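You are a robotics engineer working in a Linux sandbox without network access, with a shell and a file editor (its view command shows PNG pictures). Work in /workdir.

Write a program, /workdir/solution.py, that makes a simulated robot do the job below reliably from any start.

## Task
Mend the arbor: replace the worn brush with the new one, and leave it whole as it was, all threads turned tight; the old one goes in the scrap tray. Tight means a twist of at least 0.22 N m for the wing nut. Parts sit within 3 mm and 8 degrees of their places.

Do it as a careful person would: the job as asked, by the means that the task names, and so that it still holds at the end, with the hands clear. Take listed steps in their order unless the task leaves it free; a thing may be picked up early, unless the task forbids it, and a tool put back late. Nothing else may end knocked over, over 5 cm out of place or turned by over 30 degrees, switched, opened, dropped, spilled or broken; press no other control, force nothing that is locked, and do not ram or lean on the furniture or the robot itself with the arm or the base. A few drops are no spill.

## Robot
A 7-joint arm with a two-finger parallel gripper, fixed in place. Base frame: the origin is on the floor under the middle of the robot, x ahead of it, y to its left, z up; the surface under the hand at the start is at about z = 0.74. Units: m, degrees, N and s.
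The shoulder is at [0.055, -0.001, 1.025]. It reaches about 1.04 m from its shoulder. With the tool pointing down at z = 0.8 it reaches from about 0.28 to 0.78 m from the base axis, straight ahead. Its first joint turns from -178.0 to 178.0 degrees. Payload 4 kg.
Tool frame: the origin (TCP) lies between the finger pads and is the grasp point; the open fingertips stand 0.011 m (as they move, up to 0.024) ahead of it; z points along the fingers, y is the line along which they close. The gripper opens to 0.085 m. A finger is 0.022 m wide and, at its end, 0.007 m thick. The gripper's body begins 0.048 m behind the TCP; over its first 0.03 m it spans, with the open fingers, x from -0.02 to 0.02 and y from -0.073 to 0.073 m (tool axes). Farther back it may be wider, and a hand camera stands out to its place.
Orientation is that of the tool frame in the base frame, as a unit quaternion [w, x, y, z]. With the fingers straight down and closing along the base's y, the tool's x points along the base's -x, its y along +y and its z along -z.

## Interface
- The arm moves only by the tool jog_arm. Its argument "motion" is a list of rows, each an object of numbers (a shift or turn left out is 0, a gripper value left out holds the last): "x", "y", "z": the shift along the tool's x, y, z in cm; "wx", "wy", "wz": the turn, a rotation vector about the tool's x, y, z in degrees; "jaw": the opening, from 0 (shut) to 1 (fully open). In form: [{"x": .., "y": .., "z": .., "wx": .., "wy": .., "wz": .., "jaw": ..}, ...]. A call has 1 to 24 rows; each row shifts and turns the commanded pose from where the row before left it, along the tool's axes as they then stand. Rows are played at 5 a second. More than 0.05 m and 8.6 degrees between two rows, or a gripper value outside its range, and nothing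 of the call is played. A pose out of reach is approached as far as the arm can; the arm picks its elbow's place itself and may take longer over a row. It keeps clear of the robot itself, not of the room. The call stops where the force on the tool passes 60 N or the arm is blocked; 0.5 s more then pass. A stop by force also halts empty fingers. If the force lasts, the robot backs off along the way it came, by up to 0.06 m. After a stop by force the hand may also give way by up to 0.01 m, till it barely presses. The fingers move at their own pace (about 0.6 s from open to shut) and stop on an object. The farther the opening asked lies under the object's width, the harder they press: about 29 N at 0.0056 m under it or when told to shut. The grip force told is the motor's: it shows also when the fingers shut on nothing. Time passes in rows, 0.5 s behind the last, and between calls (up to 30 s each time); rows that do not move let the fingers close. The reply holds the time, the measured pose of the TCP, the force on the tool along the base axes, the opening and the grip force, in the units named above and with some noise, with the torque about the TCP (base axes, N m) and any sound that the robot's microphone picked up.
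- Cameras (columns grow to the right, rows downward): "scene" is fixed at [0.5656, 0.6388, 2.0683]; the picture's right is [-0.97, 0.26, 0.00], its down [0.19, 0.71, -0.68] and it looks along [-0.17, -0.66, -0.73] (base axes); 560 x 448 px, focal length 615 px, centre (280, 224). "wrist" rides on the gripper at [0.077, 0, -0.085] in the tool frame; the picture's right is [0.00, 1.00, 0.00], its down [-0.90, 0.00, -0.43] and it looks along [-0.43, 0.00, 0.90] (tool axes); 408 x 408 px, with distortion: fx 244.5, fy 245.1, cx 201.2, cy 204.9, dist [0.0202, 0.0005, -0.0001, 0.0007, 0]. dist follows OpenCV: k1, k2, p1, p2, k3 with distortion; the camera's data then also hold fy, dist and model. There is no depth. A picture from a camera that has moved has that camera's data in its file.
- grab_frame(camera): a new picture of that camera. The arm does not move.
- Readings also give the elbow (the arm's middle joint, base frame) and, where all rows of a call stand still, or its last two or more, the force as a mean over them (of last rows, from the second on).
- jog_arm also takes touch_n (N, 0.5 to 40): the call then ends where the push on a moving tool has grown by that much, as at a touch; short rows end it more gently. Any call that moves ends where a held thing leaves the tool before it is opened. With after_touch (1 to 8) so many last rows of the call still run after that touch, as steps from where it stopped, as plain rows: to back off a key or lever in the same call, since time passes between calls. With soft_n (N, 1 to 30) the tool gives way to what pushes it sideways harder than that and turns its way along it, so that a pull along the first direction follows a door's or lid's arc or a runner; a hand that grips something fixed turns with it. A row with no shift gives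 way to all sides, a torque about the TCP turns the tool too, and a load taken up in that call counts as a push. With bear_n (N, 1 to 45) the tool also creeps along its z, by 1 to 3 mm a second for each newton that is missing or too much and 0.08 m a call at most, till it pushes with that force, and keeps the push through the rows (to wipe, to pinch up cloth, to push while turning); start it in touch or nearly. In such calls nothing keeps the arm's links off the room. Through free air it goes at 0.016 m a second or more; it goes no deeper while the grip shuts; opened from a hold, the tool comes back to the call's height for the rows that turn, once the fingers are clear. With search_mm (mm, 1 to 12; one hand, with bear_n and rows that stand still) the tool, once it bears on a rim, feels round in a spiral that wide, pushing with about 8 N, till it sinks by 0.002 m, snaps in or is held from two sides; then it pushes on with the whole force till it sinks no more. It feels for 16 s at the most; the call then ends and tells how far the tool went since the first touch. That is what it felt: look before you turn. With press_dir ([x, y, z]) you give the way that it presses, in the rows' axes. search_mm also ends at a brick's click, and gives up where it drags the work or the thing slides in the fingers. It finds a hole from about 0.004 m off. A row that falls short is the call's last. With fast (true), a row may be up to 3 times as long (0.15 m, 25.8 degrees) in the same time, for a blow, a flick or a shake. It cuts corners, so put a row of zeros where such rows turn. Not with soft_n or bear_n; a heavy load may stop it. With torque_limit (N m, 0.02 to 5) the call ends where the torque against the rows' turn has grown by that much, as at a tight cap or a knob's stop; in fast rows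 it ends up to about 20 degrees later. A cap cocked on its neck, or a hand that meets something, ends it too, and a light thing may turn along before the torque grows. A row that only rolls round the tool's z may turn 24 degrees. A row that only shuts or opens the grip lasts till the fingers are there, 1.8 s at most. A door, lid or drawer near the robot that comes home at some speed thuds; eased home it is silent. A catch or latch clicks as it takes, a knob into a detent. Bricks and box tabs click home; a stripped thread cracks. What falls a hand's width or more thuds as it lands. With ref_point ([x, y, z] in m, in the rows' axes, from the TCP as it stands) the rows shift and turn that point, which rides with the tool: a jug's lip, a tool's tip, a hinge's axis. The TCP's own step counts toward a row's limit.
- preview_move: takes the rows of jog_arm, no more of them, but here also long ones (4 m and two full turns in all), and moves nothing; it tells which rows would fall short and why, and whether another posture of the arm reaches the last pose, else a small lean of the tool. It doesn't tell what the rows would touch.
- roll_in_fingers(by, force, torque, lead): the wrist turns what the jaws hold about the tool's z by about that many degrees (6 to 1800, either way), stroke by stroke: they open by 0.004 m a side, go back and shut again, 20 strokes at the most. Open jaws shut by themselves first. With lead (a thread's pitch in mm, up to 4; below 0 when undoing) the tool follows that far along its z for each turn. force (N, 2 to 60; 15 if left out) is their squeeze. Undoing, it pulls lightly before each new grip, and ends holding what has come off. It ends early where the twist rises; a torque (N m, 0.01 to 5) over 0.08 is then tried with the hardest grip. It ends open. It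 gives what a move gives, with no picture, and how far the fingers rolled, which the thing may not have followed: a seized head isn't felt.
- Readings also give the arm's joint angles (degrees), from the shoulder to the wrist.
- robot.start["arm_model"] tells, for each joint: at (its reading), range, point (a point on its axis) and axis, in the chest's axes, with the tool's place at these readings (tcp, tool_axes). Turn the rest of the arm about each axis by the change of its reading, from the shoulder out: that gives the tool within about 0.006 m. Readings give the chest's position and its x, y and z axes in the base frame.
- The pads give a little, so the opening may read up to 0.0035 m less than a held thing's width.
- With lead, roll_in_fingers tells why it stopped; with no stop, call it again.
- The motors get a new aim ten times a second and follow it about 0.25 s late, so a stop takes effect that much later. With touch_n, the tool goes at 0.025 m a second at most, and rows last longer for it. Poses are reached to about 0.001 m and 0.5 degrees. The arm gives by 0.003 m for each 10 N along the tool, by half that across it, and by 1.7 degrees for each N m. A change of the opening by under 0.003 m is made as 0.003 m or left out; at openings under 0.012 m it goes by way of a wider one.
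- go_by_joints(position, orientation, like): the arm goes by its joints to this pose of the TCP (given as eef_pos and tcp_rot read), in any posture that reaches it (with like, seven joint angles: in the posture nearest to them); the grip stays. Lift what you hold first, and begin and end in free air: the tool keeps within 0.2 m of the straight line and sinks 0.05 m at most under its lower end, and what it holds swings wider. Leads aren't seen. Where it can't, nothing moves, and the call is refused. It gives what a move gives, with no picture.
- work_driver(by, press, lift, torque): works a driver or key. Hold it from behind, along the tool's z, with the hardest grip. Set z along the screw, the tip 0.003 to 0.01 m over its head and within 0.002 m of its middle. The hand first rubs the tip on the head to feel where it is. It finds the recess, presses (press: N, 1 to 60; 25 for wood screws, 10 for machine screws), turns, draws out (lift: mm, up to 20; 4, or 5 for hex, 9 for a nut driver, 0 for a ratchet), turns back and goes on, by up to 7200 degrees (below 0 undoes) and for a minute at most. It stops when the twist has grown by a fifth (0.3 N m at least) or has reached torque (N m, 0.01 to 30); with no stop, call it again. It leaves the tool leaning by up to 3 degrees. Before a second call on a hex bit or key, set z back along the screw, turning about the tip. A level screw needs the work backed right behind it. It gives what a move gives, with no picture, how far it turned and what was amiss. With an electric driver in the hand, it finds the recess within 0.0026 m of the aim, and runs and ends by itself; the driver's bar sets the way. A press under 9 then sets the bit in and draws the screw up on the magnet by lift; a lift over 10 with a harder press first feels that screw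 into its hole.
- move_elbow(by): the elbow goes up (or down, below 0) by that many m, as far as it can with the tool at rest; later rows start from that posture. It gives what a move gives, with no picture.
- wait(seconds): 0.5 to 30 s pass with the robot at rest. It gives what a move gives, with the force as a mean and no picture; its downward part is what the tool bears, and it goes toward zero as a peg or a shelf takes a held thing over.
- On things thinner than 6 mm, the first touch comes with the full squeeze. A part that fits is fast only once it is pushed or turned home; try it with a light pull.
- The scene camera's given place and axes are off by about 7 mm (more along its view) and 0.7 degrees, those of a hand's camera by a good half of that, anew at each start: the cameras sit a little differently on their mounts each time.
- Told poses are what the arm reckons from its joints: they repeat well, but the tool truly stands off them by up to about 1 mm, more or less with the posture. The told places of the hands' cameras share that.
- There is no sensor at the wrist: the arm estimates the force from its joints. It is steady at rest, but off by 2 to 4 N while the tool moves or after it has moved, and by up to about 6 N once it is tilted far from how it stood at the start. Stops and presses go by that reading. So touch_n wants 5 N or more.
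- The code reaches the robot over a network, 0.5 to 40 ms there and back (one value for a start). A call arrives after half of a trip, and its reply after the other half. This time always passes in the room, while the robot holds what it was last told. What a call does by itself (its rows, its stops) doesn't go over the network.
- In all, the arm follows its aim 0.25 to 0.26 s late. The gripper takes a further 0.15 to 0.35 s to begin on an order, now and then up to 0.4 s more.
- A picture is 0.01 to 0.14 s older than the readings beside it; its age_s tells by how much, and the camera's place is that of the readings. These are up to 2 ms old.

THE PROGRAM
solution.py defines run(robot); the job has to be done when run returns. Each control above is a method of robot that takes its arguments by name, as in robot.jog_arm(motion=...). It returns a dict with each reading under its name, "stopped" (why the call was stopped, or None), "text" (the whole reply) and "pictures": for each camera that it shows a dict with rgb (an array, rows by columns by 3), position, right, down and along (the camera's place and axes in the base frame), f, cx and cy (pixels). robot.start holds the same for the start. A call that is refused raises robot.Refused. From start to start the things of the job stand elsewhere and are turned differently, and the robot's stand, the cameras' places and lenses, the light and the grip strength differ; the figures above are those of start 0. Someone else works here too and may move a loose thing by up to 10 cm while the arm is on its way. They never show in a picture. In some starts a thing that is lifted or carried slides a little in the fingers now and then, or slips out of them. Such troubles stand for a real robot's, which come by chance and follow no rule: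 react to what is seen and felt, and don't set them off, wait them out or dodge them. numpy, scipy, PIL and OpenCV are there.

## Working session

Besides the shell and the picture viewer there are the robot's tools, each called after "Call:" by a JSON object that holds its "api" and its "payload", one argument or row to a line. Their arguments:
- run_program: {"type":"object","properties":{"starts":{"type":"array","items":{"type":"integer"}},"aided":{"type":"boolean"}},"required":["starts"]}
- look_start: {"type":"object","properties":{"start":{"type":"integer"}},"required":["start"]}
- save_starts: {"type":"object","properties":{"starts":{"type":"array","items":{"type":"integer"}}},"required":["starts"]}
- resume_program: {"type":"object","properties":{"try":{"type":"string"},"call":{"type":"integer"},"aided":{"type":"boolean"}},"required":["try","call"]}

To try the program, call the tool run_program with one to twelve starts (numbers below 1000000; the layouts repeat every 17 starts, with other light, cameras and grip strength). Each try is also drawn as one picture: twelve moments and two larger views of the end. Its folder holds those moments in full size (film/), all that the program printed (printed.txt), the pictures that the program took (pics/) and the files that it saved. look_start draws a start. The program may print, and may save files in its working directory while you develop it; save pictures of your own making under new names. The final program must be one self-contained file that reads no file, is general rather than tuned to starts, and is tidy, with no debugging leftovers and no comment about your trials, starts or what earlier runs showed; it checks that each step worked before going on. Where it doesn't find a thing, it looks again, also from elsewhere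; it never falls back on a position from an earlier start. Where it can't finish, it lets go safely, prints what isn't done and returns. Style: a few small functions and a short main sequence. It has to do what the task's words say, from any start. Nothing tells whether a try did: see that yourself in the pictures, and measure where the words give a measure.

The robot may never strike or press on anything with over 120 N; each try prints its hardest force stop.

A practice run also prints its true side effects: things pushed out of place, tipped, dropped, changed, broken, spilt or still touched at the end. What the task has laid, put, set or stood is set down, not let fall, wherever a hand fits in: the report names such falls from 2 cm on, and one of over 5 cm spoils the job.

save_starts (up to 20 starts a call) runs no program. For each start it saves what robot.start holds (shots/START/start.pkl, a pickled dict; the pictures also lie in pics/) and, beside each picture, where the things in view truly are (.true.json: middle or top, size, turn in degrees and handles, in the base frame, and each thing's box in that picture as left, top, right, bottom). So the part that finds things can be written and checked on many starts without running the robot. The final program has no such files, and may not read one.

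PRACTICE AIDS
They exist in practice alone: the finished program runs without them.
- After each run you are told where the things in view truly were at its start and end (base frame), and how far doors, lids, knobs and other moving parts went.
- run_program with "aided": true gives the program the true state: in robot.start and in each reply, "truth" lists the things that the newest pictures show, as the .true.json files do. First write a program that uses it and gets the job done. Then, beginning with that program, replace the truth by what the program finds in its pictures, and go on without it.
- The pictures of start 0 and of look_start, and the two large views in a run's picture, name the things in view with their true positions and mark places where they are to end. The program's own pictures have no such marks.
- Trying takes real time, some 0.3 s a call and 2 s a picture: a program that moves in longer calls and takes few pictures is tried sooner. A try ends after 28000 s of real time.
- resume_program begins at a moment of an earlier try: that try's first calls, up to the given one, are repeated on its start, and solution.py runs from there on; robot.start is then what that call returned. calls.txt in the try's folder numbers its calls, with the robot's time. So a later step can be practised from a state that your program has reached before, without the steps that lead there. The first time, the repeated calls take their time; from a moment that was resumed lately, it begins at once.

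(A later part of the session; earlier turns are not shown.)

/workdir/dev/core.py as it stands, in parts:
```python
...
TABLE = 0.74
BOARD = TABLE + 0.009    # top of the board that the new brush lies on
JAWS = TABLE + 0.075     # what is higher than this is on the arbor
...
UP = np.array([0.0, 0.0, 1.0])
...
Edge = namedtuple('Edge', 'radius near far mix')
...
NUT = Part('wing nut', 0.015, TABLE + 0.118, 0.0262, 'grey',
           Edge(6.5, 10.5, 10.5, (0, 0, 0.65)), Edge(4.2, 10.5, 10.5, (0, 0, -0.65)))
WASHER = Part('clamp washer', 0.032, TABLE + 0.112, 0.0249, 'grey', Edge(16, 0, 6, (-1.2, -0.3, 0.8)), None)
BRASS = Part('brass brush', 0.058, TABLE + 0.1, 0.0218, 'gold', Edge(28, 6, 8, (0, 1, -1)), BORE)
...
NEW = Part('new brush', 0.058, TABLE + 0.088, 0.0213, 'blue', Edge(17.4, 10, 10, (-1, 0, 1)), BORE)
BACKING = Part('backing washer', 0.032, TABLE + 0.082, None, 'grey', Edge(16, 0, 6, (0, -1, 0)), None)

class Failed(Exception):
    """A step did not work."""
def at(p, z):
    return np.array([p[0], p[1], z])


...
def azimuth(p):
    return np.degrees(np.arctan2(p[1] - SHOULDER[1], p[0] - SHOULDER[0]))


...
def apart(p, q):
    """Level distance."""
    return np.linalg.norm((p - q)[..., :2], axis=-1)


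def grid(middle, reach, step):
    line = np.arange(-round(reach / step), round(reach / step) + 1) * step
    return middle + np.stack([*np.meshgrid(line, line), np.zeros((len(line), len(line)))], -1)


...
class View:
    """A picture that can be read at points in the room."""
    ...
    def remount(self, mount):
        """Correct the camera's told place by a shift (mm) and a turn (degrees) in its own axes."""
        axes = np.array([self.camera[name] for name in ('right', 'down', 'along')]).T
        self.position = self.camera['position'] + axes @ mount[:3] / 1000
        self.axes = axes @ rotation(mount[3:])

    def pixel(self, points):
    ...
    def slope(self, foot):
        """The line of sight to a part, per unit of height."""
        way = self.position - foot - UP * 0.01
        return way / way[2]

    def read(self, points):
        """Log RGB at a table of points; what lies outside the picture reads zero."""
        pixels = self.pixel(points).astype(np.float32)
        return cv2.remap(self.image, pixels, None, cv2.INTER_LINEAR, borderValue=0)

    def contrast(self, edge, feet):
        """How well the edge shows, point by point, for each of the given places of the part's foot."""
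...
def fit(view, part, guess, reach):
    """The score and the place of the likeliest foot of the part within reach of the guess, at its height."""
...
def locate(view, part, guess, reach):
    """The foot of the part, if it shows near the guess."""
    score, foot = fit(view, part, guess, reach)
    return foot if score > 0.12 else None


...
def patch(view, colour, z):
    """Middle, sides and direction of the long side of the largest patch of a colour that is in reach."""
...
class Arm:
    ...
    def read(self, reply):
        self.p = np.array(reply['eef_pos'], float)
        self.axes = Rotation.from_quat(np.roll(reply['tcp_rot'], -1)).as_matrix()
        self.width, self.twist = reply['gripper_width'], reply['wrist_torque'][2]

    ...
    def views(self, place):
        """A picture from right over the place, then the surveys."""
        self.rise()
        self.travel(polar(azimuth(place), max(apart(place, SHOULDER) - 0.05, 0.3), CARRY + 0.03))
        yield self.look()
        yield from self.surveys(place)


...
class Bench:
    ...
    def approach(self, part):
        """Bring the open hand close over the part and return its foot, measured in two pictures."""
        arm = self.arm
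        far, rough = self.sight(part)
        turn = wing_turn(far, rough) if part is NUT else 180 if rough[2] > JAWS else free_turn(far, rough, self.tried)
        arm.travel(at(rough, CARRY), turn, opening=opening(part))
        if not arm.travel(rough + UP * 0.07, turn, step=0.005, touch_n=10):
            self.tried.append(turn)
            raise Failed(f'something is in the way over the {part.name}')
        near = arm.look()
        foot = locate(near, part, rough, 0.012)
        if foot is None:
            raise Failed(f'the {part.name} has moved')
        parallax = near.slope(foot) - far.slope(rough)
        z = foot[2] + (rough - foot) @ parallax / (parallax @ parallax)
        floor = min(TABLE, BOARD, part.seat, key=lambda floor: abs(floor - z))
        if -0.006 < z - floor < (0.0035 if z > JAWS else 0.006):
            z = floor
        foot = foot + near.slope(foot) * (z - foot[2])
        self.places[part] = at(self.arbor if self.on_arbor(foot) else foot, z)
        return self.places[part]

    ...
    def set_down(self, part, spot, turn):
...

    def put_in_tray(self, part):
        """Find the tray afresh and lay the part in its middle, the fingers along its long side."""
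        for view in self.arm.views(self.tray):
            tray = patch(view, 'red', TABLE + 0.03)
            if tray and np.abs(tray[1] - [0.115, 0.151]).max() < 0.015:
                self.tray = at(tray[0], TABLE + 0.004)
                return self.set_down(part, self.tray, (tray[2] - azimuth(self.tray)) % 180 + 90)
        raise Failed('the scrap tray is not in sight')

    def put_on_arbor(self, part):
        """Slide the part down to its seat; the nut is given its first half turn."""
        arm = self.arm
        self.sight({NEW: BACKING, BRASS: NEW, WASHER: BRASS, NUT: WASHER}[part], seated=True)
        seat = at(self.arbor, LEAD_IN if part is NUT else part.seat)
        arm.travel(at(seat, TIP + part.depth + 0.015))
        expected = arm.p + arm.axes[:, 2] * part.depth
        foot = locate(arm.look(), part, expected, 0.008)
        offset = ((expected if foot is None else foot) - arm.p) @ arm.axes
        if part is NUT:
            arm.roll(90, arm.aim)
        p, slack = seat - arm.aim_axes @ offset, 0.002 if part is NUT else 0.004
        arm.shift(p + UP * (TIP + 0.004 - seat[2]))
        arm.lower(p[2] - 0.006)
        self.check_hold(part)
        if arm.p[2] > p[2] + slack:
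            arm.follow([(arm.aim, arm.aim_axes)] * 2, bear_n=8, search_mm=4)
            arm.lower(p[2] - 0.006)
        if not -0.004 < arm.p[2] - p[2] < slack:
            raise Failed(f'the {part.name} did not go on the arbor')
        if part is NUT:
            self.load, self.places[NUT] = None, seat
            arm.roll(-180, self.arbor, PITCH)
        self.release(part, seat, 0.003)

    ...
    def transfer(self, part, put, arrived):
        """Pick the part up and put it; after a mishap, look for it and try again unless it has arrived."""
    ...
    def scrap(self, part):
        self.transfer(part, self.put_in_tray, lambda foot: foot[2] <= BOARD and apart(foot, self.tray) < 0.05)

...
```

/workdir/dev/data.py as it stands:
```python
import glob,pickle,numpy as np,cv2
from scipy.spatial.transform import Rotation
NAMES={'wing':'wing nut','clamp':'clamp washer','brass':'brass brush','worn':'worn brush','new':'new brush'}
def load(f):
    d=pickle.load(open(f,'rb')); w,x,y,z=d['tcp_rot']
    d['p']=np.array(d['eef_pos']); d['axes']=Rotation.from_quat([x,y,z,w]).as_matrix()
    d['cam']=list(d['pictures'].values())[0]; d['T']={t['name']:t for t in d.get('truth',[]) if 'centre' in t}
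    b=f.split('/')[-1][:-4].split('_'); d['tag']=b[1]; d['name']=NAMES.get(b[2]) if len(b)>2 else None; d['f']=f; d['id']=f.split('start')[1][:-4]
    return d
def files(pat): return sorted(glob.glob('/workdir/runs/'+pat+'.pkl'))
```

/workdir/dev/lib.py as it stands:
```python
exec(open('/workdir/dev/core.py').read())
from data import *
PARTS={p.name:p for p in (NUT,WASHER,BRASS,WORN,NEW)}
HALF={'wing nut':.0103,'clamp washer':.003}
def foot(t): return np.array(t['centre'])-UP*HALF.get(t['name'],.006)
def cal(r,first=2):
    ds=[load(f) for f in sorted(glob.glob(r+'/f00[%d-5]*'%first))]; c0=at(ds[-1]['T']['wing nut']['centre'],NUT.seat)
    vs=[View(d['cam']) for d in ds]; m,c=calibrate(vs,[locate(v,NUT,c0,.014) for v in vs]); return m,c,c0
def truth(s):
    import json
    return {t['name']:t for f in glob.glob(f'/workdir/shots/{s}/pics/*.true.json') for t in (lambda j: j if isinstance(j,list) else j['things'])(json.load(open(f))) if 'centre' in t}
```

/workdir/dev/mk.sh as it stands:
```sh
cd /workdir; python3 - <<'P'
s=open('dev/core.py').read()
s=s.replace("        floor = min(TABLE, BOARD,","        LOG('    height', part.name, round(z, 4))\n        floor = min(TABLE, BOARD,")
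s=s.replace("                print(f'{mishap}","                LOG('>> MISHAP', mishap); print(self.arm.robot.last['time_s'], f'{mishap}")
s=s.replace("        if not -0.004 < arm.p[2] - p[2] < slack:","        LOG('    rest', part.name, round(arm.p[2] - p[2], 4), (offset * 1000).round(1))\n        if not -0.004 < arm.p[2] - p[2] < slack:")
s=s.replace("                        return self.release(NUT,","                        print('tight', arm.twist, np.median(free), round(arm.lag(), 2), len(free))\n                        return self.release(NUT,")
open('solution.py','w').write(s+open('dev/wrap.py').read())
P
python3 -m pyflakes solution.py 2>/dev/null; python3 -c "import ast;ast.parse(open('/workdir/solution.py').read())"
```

View /workdir/m.png

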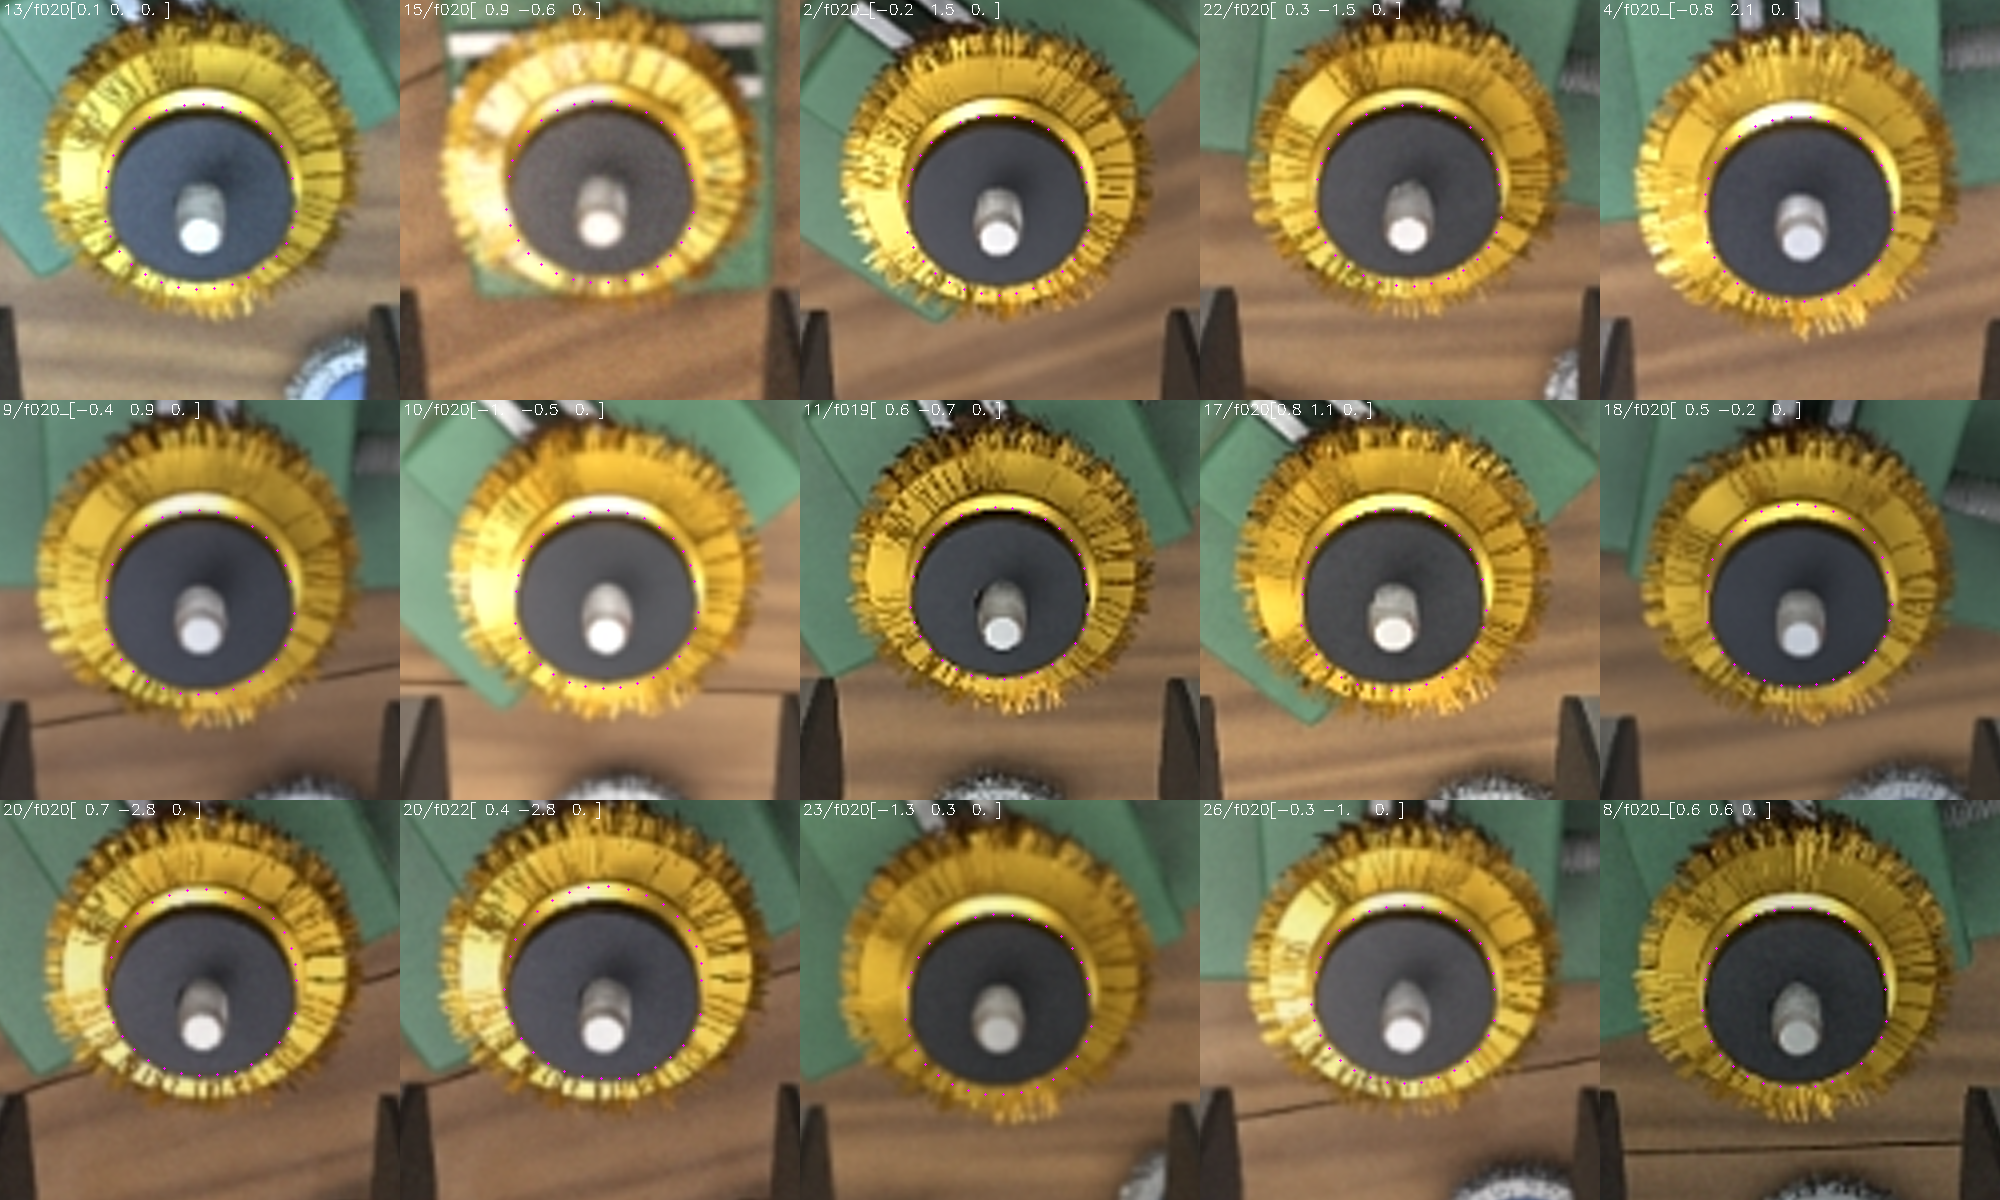

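```bash
cd /workdir/dev; cat t10.py; grep -n "locate" ../runs/017_start20/log.txt | head -12 | cut -c1-170; cat > t15.py <<'P'
from lib import *
import sys
for r in sorted(glob.glob('/workdir/runs/'+sys.argv[1])):
    obs=[]; m=None
    for f in sorted(glob.glob(r+'/f0*.pkl'))[6:]:
        d=load(f); m=d['mount']; n=d['name']
        if d['tag'] not in('approach','straddle','release','sight') or n not in d['T'] or d['T'][n]['tilt']>1: continue
        p=PARTS[n]; t=foot(d['T'][n]); v=View(d['cam'],m); x=locate(v,p,t,.006)
        if x is None: continue
        obs.append((v,t+UP*p.rim.far/1000,v.pixel(x+UP*p.rim.far/1000)))
    def res(x):
        e=[]
        for v,t,u in obs:
            v.remount(x[:6]); e.append((v.pixel(t+x[6:]/1000)-u)*np.linalg.norm(t-v.position)/245*1000)
        return np.concatenate([np.ravel(e)/.5,x[:3]/5,x[3:6]/.5,x[6:]/1])
    s=least_squares(res,np.zeros(9),loss='soft_l1')
    print(r[-7:],len(obs),'used',m.round(2),'best',s.x.round(2),'rms %.2f'%(np.std(s.fun[:-9])*.5))
P
python3 t15.py '017*'
```

```text
from lib import *
import sys
for r in sorted(glob.glob('/workdir/runs/'+sys.argv[1])):
    ds=[load(f) for f in sorted(glob.glob(r+'/f00[1-5]*'))]; c0=at(ds[-1]['T']['wing nut']['centre'],NUT.seat)
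    vs=[View(d['cam']) for d in ds]; m,c=calibrate(vs,[locate(v,NUT,c0,.02) for v in vs]); print(r[-8:],m.round(2),((c-c0)*1000).round(1),'age',[round(d['cam']['age_s'],2) for d in ds])
    out=[]
    for f in sorted(glob.glob(r+'/f0*.pkl'))[1:]:
        d=load(f); n=d['name']
        if n not in d['T'] or n!='wing nut': continue
        t=foot(d['T'][n]); v=View(d['cam'],m)
        if apart(t,c0)>.003: continue
        x=locate(v,NUT,at(c,t[2]),.01)
        if x is None: continue
        y=d['axes'][:,1]; psi=(np.degrees(np.arctan2(-y[0],y[1]))-azimuth(c))%360
        print('    ',d['id'],'psi %.0f'%psi,'h %.0f'%((d['p'][2]-t[2])*1000),'err tool',((x-at(c,t[2]))@d['axes']*1000).round(1)[:2],'hand',((d['p']-c)@d['axes']*1000).round(1)[:2])
5:    locate clamp washer 0.61 ([0.2616, -0.4478, 0.852], 'err', [1.6, -2.8, -0.0], 'tilt', 0, 'yaw', -127.0) off [4.0, 2.6, 0.0]
8:    locate wing nut 0.49 ([0.2615, -0.4459, 0.858], 'err', [1.5, -0.9, 0.3], 'tilt', 0, 'yaw', -127.0) off [-0.1, 1.9, 0.0]
11:    locate wing nut 0.59 ([0.259, -0.444, 0.858], 'err', [-1.0, 1.0, 0.3], 'tilt', 0, 'yaw', -127.0) off [-2.6, 3.8, 0.0]
14:    locate wing nut 0.47 ([0.2599, -0.4434, 0.858], 'err', [-0.1, 1.6, 0.3], 'tilt', 0, 'yaw', -127.0) off [-1.7, 4.4, 0.0]
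17:    locate wing nut 0.52 ([0.2626, -0.446, 0.858], 'err', [2.6, -1.0, 0.3], 'tilt', 0, 'yaw', -127.0) off [1.0, 1.8, 0.0]
20:    locate wing nut 0.53 ([0.2609, -0.448, 0.858], 'err', [0.9, -3.0, 0.3], 'tilt', 0, 'yaw', -127.0) off [-0.7, -0.2, 0.0]
36:    locate new brush 0.83 ([0.4599, -0.3273, 0.749], 'err', [-0.1, -1.3, -0.0], 'tilt', 0, 'yaw', 102.0) off [0.4, 0.4, 0.0]
41:    locate new brush 0.91 ([0.4597, -0.3277, 0.749], 'err', [-0.3, -1.7, -0.0], 'tilt', 0, 'yaw', 102.0) off [-0.2, -0.4, 0.0]
52:    locate new brush 0.94 ([0.3714, -0.5459, 0.74], 'err', [-0.6, -0.9, -0.0], 'tilt', 0, 'yaw', 111.0) off [-0.5, 0.2, 0.0]
62:    locate wing nut 0.59 ([0.2597, -0.4462, 0.858], 'err', [-0.3, -1.2, 0.3], 'tilt', 0, 'yaw', -127.0) off [0.4, -0.4, 0.0]
67:    locate wing nut 0.55 ([0.2599, -0.4464, 0.858], 'err', [-0.1, -1.4, 0.3], 'tilt', 0, 'yaw', -127.0) off [0.0, -0.3, 0.0]
135:    locate wing nut 0.82 ([0.1594, -0.3332, 0.74], 'err', [-0.6, -1.2, 0.3], 'tilt', 0, 'yaw', -93.0) off [-0.5, 0.9, 0.0]
start10 44 used [-0.49 -0.02 -2.35  0.09  0.1   0.05] best [-0.24 -0.65 -2.99 -0.03  0.01  0.23 -0.54 -0.74 -0.44] rms 0.49
start11 44 used [ 1.    0.99 -7.87  0.1   0.05  0.01] best [ 0.62  1.24 -7.06  0.22  0.19 -0.13  0.59 -0.53 -0.34] rms 0.34
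start17 47 used [ 0.04  2.85 -0.08 -0.07  0.14  0.06] best [-0.14  2.27 -1.04 -0.18  0.26 -0.07  0.96  0.34  0.02] rms 0.34
start18 48 used [-2.69 -1.47 -1.04  0.04  0.18  0.1 ] best [-3.31 -3.28 -4.59 -0.54  0.26 -0.17 -0.    0.95  0.19] rms 0.41
start20 46 used [ 2.94  0.04  3.92 -0.06 -0.31 -0.14] best [ 3.44 -0.89  1.57 -0.42 -0.52 -0.25 -0.22 -1.06  0.21] rms 0.40
start23 45 used [-1.72  0.18 -0.14 -0.01  0.13  0.08] best [-1.28 -0.15 -1.74 -0.12 -0.02  0.42 -0.39  0.29 -0.04] rms 0.39
start26 44 used [ 2.31 -0.04 -2.53  0.07  0.1   0.02] best [ 2.67 -0.28 -3.25  0.07 -0.05  0.17 -0.18 -1.07 -0.04] rms 0.38
_start8 44 used [-0.6   1.95  0.35 -0.06  0.15  0.08] best [ 0.08  1.13  0.59 -0.33 -0.01  0.65  0.48 -0.53 -0.29] rms 0.34
```

```bash
cd /workdir/dev; cat > t16.py <<'P'
from lib import *
import sys,itertools
name=sys.argv[1]; P0=PARTS[name]; obs=[]
for f in sorted(glob.glob('/workdir/runs/01[57]_*/f0*.pkl')):
    d=load(f)
    if d['name']!=name or d['tag'] not in('approach','straddle','release','sight') or name not in d['T'] or d['T'][name]['tilt']>1: continue
    t=foot(d['T'][name]); v=View(d['cam'],d['mount']); x=locate(v,P0,t,.006)
    if x is not None: obs.append((v,t,x,d['tag'],t[2]>.8))
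out=[]
for r,n,fa in itertools.product(*eval(sys.argv[2])):
    e=P0.rim._replace(radius=r,near=n,far=fa); S=[];E=[]
    for v,t,x,tag,hi in obs:
        F=grid(x,.003,.0002).reshape(-1,3); c=v.contrast(e,F); b=c.sum(1).argmax(); S.append(c[b].mean()); E.append(apart(F[b],t))
    S=np.array(S);E=np.array(E)*1000; hi=np.array([o[4] for o in obs])
    out.append((round(S.mean(),3),r,n,fa,'hi %.3f err %.2f/%.1f'%(S[hi].mean(),E[hi].mean(),E[hi].max()),'lo %.3f err %.2f/%.1f'%(S[~hi].mean(),E[~hi].mean(),E[~hi].max()) if (~hi).any() else ''))
for o in sorted(out,reverse=True)[:8]: print(o)
print([o for o in out if o[1:4]==tuple(P0.rim[:3])])
P
time python3 t16.py 'clamp washer' '(15,15.5,16),(0,1,2,3),(5,6,7)'
```

```text
(np.float32(0.845), 15.5, 3, 7, 'hi 1.003 err 1.36/3.0', 'lo 0.653 err 1.51/3.2')
(np.float32(0.843), 16, 3, 5, 'hi 0.996 err 1.17/2.7', 'lo 0.656 err 1.23/2.3')
(np.float32(0.843), 15.5, 2, 6, 'hi 1.006 err 1.20/2.7', 'lo 0.643 err 1.28/2.6')
(np.float32(0.841), 15.5, 3, 6, 'hi 1.013 err 1.25/2.7', 'lo 0.631 err 1.37/2.8')
(np.float32(0.837), 16, 2, 5, 'hi 0.982 err 1.15/2.8', 'lo 0.660 err 1.19/2.2')
(np.float32(0.837), 15.5, 1, 6, 'hi 0.993 err 1.17/2.7', 'lo 0.648 err 1.21/2.3')
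(np.float32(0.836), 15.5, 1, 5, 'hi 1.005 err 1.16/3.0', 'lo 0.628 err 1.19/2.4')
(np.float32(0.835), 15.5, 2, 7, 'hi 0.984 err 1.27/2.7', 'lo 0.653 err 1.38/2.8')
[(np.float32(0.769), 16, 0, 6, 'hi 0.885 err 1.27/3.6', 'lo 0.628 err 1.18/2.2')]
real	0m16.375s
user	0m12.405s
sys	0m4.106s
```

```bash
cd /workdir/dev; cat > t17.py <<'P'
from lib import *
import sys,itertools
name=sys.argv[1]; P0=PARTS[name]; obs=[]
fs=sorted(glob.glob('/workdir/runs/01[57]_*/f0*.pkl'))
for a,b in zip(fs,fs[1:]):
    if '_sight_' not in a or '_approach_'+name.split()[0] not in b: continue
    d,e=load(a),load(b)
    if name not in d['T'] or name not in e['T'] or d['T'][name]['tilt']>1 or d['T'][name]['centre']!=e['T'][name]['centre']: continue
    obs.append((View(d['cam'],d['mount']),View(e['cam'],e['mount']),foot(d['T'][name]),'017' in a))
for r,n,fa in eval(sys.argv[2]):
    p=P0._replace(rim=P0.rim._replace(radius=r,near=n,far=fa))
    if P0 is NUT: NUT=p
    Z=[]
    for far,near,t,new in obs:
        rough=locate(far,p,t,.01); x=locate(near,p,t,.01); par=near.slope(x)-far.slope(rough); Z.append(((rough-x)@par/(par@par)*1000,t[2]>.8,new))
    Z=np.array(Z); hi=Z[:,1]>0
    print((r,n,fa),'hi',np.sort(Z[hi&(Z[:,2]>0),0]).round(1),'old',np.sort(Z[hi&(Z[:,2]==0),0]).round(1),'lo %.1f..%.1f'%(Z[~hi,0].min(),Z[~hi,0].max()) if (~hi).any() else '')
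P
python3 t17.py 'clamp washer' '[(16,0,6),(15.7,1.5,5.5),(15.5,1,6),(15.5,1,5),(16,2,5),(15.5,2,6)]'; python3 t16.py 'brass brush' '(26,27,28),(4,6,8),(6,8,10)';  python3 t17.py 'brass brush' '[(28,6,8),(27,6,8),(27.5,6,7),(27,6,6)]'
```

```text
(16, 0, 6) hi [-6.3 -5.9 -5.8  0.   0.2  0.2  0.4  1.6  2. ] old [-1.3 -0.9 -0.2  0.1  1.4  1.5] lo -1.7..1.9
(15.7, 1.5, 5.5) hi [-1.3 -1.1 -0.9 -0.9 -0.8 -0.7 -0.1  0.9  1.3] old [-2.3 -1.8 -1.7 -1.2 -0.9  0.6] lo -3.0..1.0
(15.5, 1, 6) hi [-1.4 -1.  -0.9 -0.9 -0.9 -0.7 -0.   0.8  1.3] old [-2.3 -2.  -1.4 -1.  -0.8  0.3] lo -3.0..0.8
(15.5, 1, 5) hi [-1.  -0.9 -0.5 -0.4 -0.4 -0.3  0.2  0.8  1.6] old [-2.1 -2.  -1.4 -1.  -0.4  1.3] lo -2.7..1.4
(16, 2, 5) hi [-1.3 -1.1 -1.1 -0.8 -0.7 -0.4 -0.   1.2  1.6] old [-2.4 -2.  -1.8 -1.2 -0.7  0.7] lo -2.6..1.3
(15.5, 2, 6) hi [-1.7 -1.6 -1.5 -1.4 -1.2 -1.1 -0.6  0.   1.1] old [-3.3 -2.7 -2.2 -1.8 -1.2  0.5] lo -3.8..0.3
(np.float32(0.833), 28, 8, 8, 'hi 0.823 err 1.18/3.1', 'lo 0.845 err 1.31/2.6')
(np.float32(0.833), 28, 6, 8, 'hi 0.826 err 1.14/3.1', 'lo 0.843 err 1.21/2.6')
(np.float32(0.825), 28, 4, 8, 'hi 0.819 err 1.15/2.9', 'lo 0.832 err 1.24/2.6')
(np.float32(0.82), 28, 8, 10, 'hi 0.812 err 1.56/4.4', 'lo 0.830 err 1.64/3.3')
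(np.float32(0.819), 28, 4, 6, 'hi 0.814 err 1.28/3.1', 'lo 0.827 err 1.49/2.6')
(np.float32(0.816), 28, 6, 6, 'hi 0.809 err 1.16/3.3', 'lo 0.826 err 1.34/2.6')
(np.float32(0.812), 28, 6, 10, 'hi 0.805 err 1.46/3.6', 'lo 0.820 err 1.69/3.7')
(np.float32(0.807), 28, 8, 6, 'hi 0.799 err 1.25/3.7', 'lo 0.818 err 1.35/2.4')
[(np.float32(0.833), 28, 6, 8, 'hi 0.826 err 1.14/3.1', 'lo 0.843 err 1.21/2.6')]
(28, 6, 8) hi [-3.2 -0.3 -0.3 -0.   0.2  0.4  1.   2.5] old [-2.7 -1.5 -0.1  0.3  0.7  1.1  2.6] lo -1.8..3.6
(27, 6, 8) hi [-2.4 -0.3 -0.3 -0.1  0.6  0.9  1.3  2.6] old [-7.1 -3.6 -2.6 -1.9  0.1  0.8  1.3] lo -2.3..3.0
(27.5, 6, 7) hi [-1.9 -0.5 -0.2 -0.1  0.1  0.2  1.3  3.1] old [-5.8 -2.5  0.3  0.3  0.4  1.5  1.6] lo -1.9..3.1
(27, 6, 6) hi [-1.7 -0.4 -0.2 -0.1 -0.1  0.8  0.9  4.6] old [-17.   -3.3  -3.1   0.4   1.2   1.7   1.8] lo -2.3..2.7
```

```bash
cd /workdir; python3 - <<'P'
s=open('dev/core.py').read()
def rep(a,b):
    global s
    assert s.count(a)==1,(a,s.count(a))
    s=s.replace(a,b)
rep("Edge(16, 0, 6, (-1.2, -0.3, 0.8))","Edge(15.5, 1, 5, (-1.2, -0.3, 0.8))")
rep("Edge(16, 0, 6, (0, -1, 0))","Edge(15.5, 1, 5, (0, -1, 0))")
rep("if -0.006 < z - floor < (0.0035 if z > JAWS else 0.006):","if abs(z - floor) < (0.006 if z < JAWS else 0.0035 if part is NUT else 0.01):")
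a=s.index("    def put_in_tray"); b=s.index("    def put_on_arbor")
s=s[:a]+'''    def sight_tray(self):
        """Find the tray afresh; returns the turn of the hand that sets the fingers along its long side."""
        for view in self.arm.views(self.tray):
            tray = patch(view, 'red', TABLE + 0.03)
            if tray and np.abs(tray[1] - [0.115, 0.151]).max() < 0.015:
                self.tray = at(tray[0], TABLE + 0.004)
                return (tray[2] - azimuth(self.tray)) % 180 + 90
        raise Failed('the scrap tray is not in sight')

    def in_tray(self, foot):
        return foot[2] <= BOARD and apart(foot, self.tray) < 0.05

    def put_in_tray(self, part):
        turn = self.sight_tray()
        self.set_down(part, self.tray, turn)
        self.sight_tray()
        if not self.in_tray(self.places[part]):
            raise Failed('the scrap tray has moved')

'''+s[b:]
rep("self.transfer(part, self.put_in_tray, lambda foot: foot[2] <= BOARD and apart(foot, self.tray) < 0.05)","self.transfer(part, self.put_in_tray, self.in_tray)")
open('dev/core.py','w').write(s)
P
cd dev; cat > t18.py <<'P'
from lib import *
import sys
for r in sorted(glob.glob('/workdir/runs/01[57]_*')):
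    c=at(load(sorted(glob.glob(r+'/f005*'))[0])['T']['wing nut']['centre'],BACKING.seat)
    for f in sorted(glob.glob(r+'/f0*_sight_backing.pkl')):
        d=load(f); v=View(d['cam'],d['mount']); o=[]
        for e in (16,0,6),(15.5,1,5),(16,0,5),(16,2,5):
            s,x=fit(v,BACKING._replace(rim=Edge(*e,(0,-1,0))),c,.02); o.append('%.2f %.1f'%(s,apart(x,c)*1000))
        print(d['id'],o)
P
python3 t18.py; cd ..; sh dev/mk.sh
```

```text
13/f038_sight_backing ['0.53 0.8', '0.40 1.0', '0.53 0.8', '0.55 0.8']
15/f038_sight_backing ['0.56 1.5', '0.53 1.1', '0.55 1.5', '0.56 1.3']
2/f038_sight_backing ['0.66 1.1', '0.64 0.9', '0.68 1.3', '0.69 1.2']
22/f041_sight_backing ['0.54 2.9', '0.38 2.5', '0.54 2.9', '0.55 3.1']
4/f038_sight_backing ['0.63 1.7', '0.54 1.5', '0.64 1.7', '0.63 1.8']
9/f040_sight_backing ['0.54 0.7', '0.45 1.1', '0.53 0.8', '0.54 0.8']
10/f038_sight_backing ['0.57 0.9', '0.50 0.7', '0.59 0.9', '0.59 0.9']
11/f037_sight_backing ['0.55 2.1', '0.11 0.7', '0.53 2.1', '0.51 2.2']
17/f038_sight_backing ['0.54 0.8', '0.40 1.2', '0.48 0.6', '0.51 0.7']
18/f038_sight_backing ['0.53 0.8', '0.44 0.4', '0.53 0.9', '0.52 0.9']
20/f040_sight_backing ['0.65 0.9', '0.49 0.9', '0.65 0.9', '0.65 1.0']
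23/f038_sight_backing ['0.51 1.4', '0.44 1.5', '0.50 1.4', '0.49 1.3']
26/f038_sight_backing ['0.61 2.0', '0.50 1.9', '0.61 1.9', '0.62 1.9']
8/f038_sight_backing ['0.56 1.6', '0.36 1.2', '0.52 1.6', '0.59 1.0']
```

```bash
cd /workdir; sed -i 's/Edge(15.5, 1, 5, (0, -1, 0))/Edge(16, 0, 6, (0, -1, 0))/' dev/core.py; cd dev; cat > t19.py <<'P'
from lib import *
import sys,collections
obs=[]
for f in sorted(glob.glob('/workdir/runs/01[57]_*/f0*.pkl')):
    d=load(f); name='clamp washer'
    if name not in d['T'] or d['T'][name]['tilt']>3: continue
    if not(d['name']==name or d['tag']=='survey' or f.endswith('f000_findarbor_wing.pkl')): continue
    t=foot(d['T'][name]); v=View(d['cam'],d['mount']); u=v.pixel(t)
    if not((u>30)&(u<378)).all() or u[1]>250 and d['tag']=='survey': continue
    obs.append((v,t,d['tag']+('^' if t[2]>.8 else '_')))
for e in (16,0,6),(15.5,1,5),(16,2,5),(15.8,1.5,5),(15.7,1.5,5.5),(16,1.5,4.5):
    S=collections.defaultdict(list); p=WASHER._replace(rim=Edge(*e,WASHER.rim.mix))
    for v,t,tag in obs: S[tag].append(fit(v,p,t,.008)[0])
    print(e,' '.join('%s %.2f/%.2f'%(k[:5]+k[-1],min(S[k]),np.median(S[k])) for k in sorted(S)))
P
python3 t19.py;  python3 t17.py 'clamp washer' '[(15.8,1.5,5),(16,1.5,4.5)]'
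```

```text
(16, 0, 6) appro^ 0.51/0.70 appro_ 0.48/0.63 finda^ 0.26/0.41 puton^ 0.39/0.52 relea^ 0.53/0.69 relea_ 0.53/0.62 sight^ 0.71/0.96 sight_ 0.46/0.57 strad^ 0.53/0.71 strad_ 0.38/0.53 surve^ 0.29/0.45 surve_ 0.40/0.50
(15.5, 1, 5) appro^ 0.74/0.99 appro_ 0.45/0.65 finda^ 0.36/0.51 puton^ 0.49/0.61 relea^ 0.75/0.98 relea_ 0.53/0.64 sight^ 0.84/0.99 sight_ 0.39/0.56 strad^ 0.92/1.01 strad_ 0.35/0.55 surve^ 0.36/0.51 surve_ 0.42/0.50
(16, 2, 5) appro^ 0.66/0.92 appro_ 0.50/0.69 finda^ 0.34/0.47 puton^ 0.48/0.59 relea^ 0.69/0.89 relea_ 0.56/0.67 sight^ 0.77/1.00 sight_ 0.45/0.58 strad^ 0.91/0.98 strad_ 0.40/0.55 surve^ 0.33/0.50 surve_ 0.44/0.50
(15.8, 1.5, 5) appro^ 0.69/0.96 appro_ 0.48/0.68 finda^ 0.35/0.49 puton^ 0.48/0.59 relea^ 0.71/0.93 relea_ 0.55/0.67 sight^ 0.81/1.01 sight_ 0.44/0.58 strad^ 0.93/1.00 strad_ 0.37/0.54 surve^ 0.35/0.51 surve_ 0.44/0.51
(15.7, 1.5, 5.5) appro^ 0.70/0.95 appro_ 0.48/0.69 finda^ 0.35/0.49 puton^ 0.51/0.59 relea^ 0.71/0.94 relea_ 0.55/0.66 sight^ 0.82/1.02 sight_ 0.43/0.57 strad^ 0.90/0.99 strad_ 0.38/0.55 surve^ 0.35/0.51 surve_ 0.43/0.50
(16, 1.5, 4.5) appro^ 0.68/0.94 appro_ 0.49/0.68 finda^ 0.35/0.48 puton^ 0.47/0.60 relea^ 0.69/0.91 relea_ 0.55/0.67 sight^ 0.78/1.00 sight_ 0.45/0.58 strad^ 0.93/1.00 strad_ 0.38/0.54 surve^ 0.34/0.50 surve_ 0.43/0.50
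(15.8, 1.5, 5) hi [-1.1 -1.  -0.9 -0.6 -0.5 -0.5  0.2  1.3  1.4] old [-2.4 -1.6 -1.2 -1.  -0.5  1.1] lo -2.7..1.2
(16, 1.5, 4.5) hi [-0.9 -0.8 -0.3 -0.2  0.   0.   0.2  1.4  2.2] old [-1.7 -1.5 -1.2 -0.5 -0.1  1.3] lo -2.1..1.7
```

```bash
cd /workdir; sed -i 's/Edge(15.5, 1, 5, (-1.2, -0.3, 0.8))/Edge(15.8, 1.5, 5, (-1.2, -0.3, 0.8))/' dev/core.py; grep -n "Edge(" dev/core.py; sh dev/mk.sh
```

```text
27:BORE = Edge(4.2, 12, 12, (-0.5, -0.5, 0))
32:           Edge(6.5, 10.5, 10.5, (0, 0, 0.65)), Edge(4.2, 10.5, 10.5, (0, 0, -0.65)))
33:WASHER = Part('clamp washer', 0.032, TABLE + 0.112, 0.0249, 'grey', Edge(15.8, 1.5, 5, (-1.2, -0.3, 0.8)), None)
34:BRASS = Part('brass brush', 0.058, TABLE + 0.1, 0.0218, 'gold', Edge(28, 6, 8, (0, 1, -1)), BORE)
35:WORN = Part('worn brush', 0.058, TABLE + 0.088, 0.0213, 'rust', Edge(17.4, 10, 10, (1.6, 0, 0)), BORE)
36:NEW = Part('new brush', 0.058, TABLE + 0.088, 0.0213, 'blue', Edge(17.4, 10, 10, (-1, 0, 1)), BORE)
37:BACKING = Part('backing washer', 0.032, TABLE + 0.082, None, 'grey', Edge(16, 0, 6, (0, -1, 0)), None)
```

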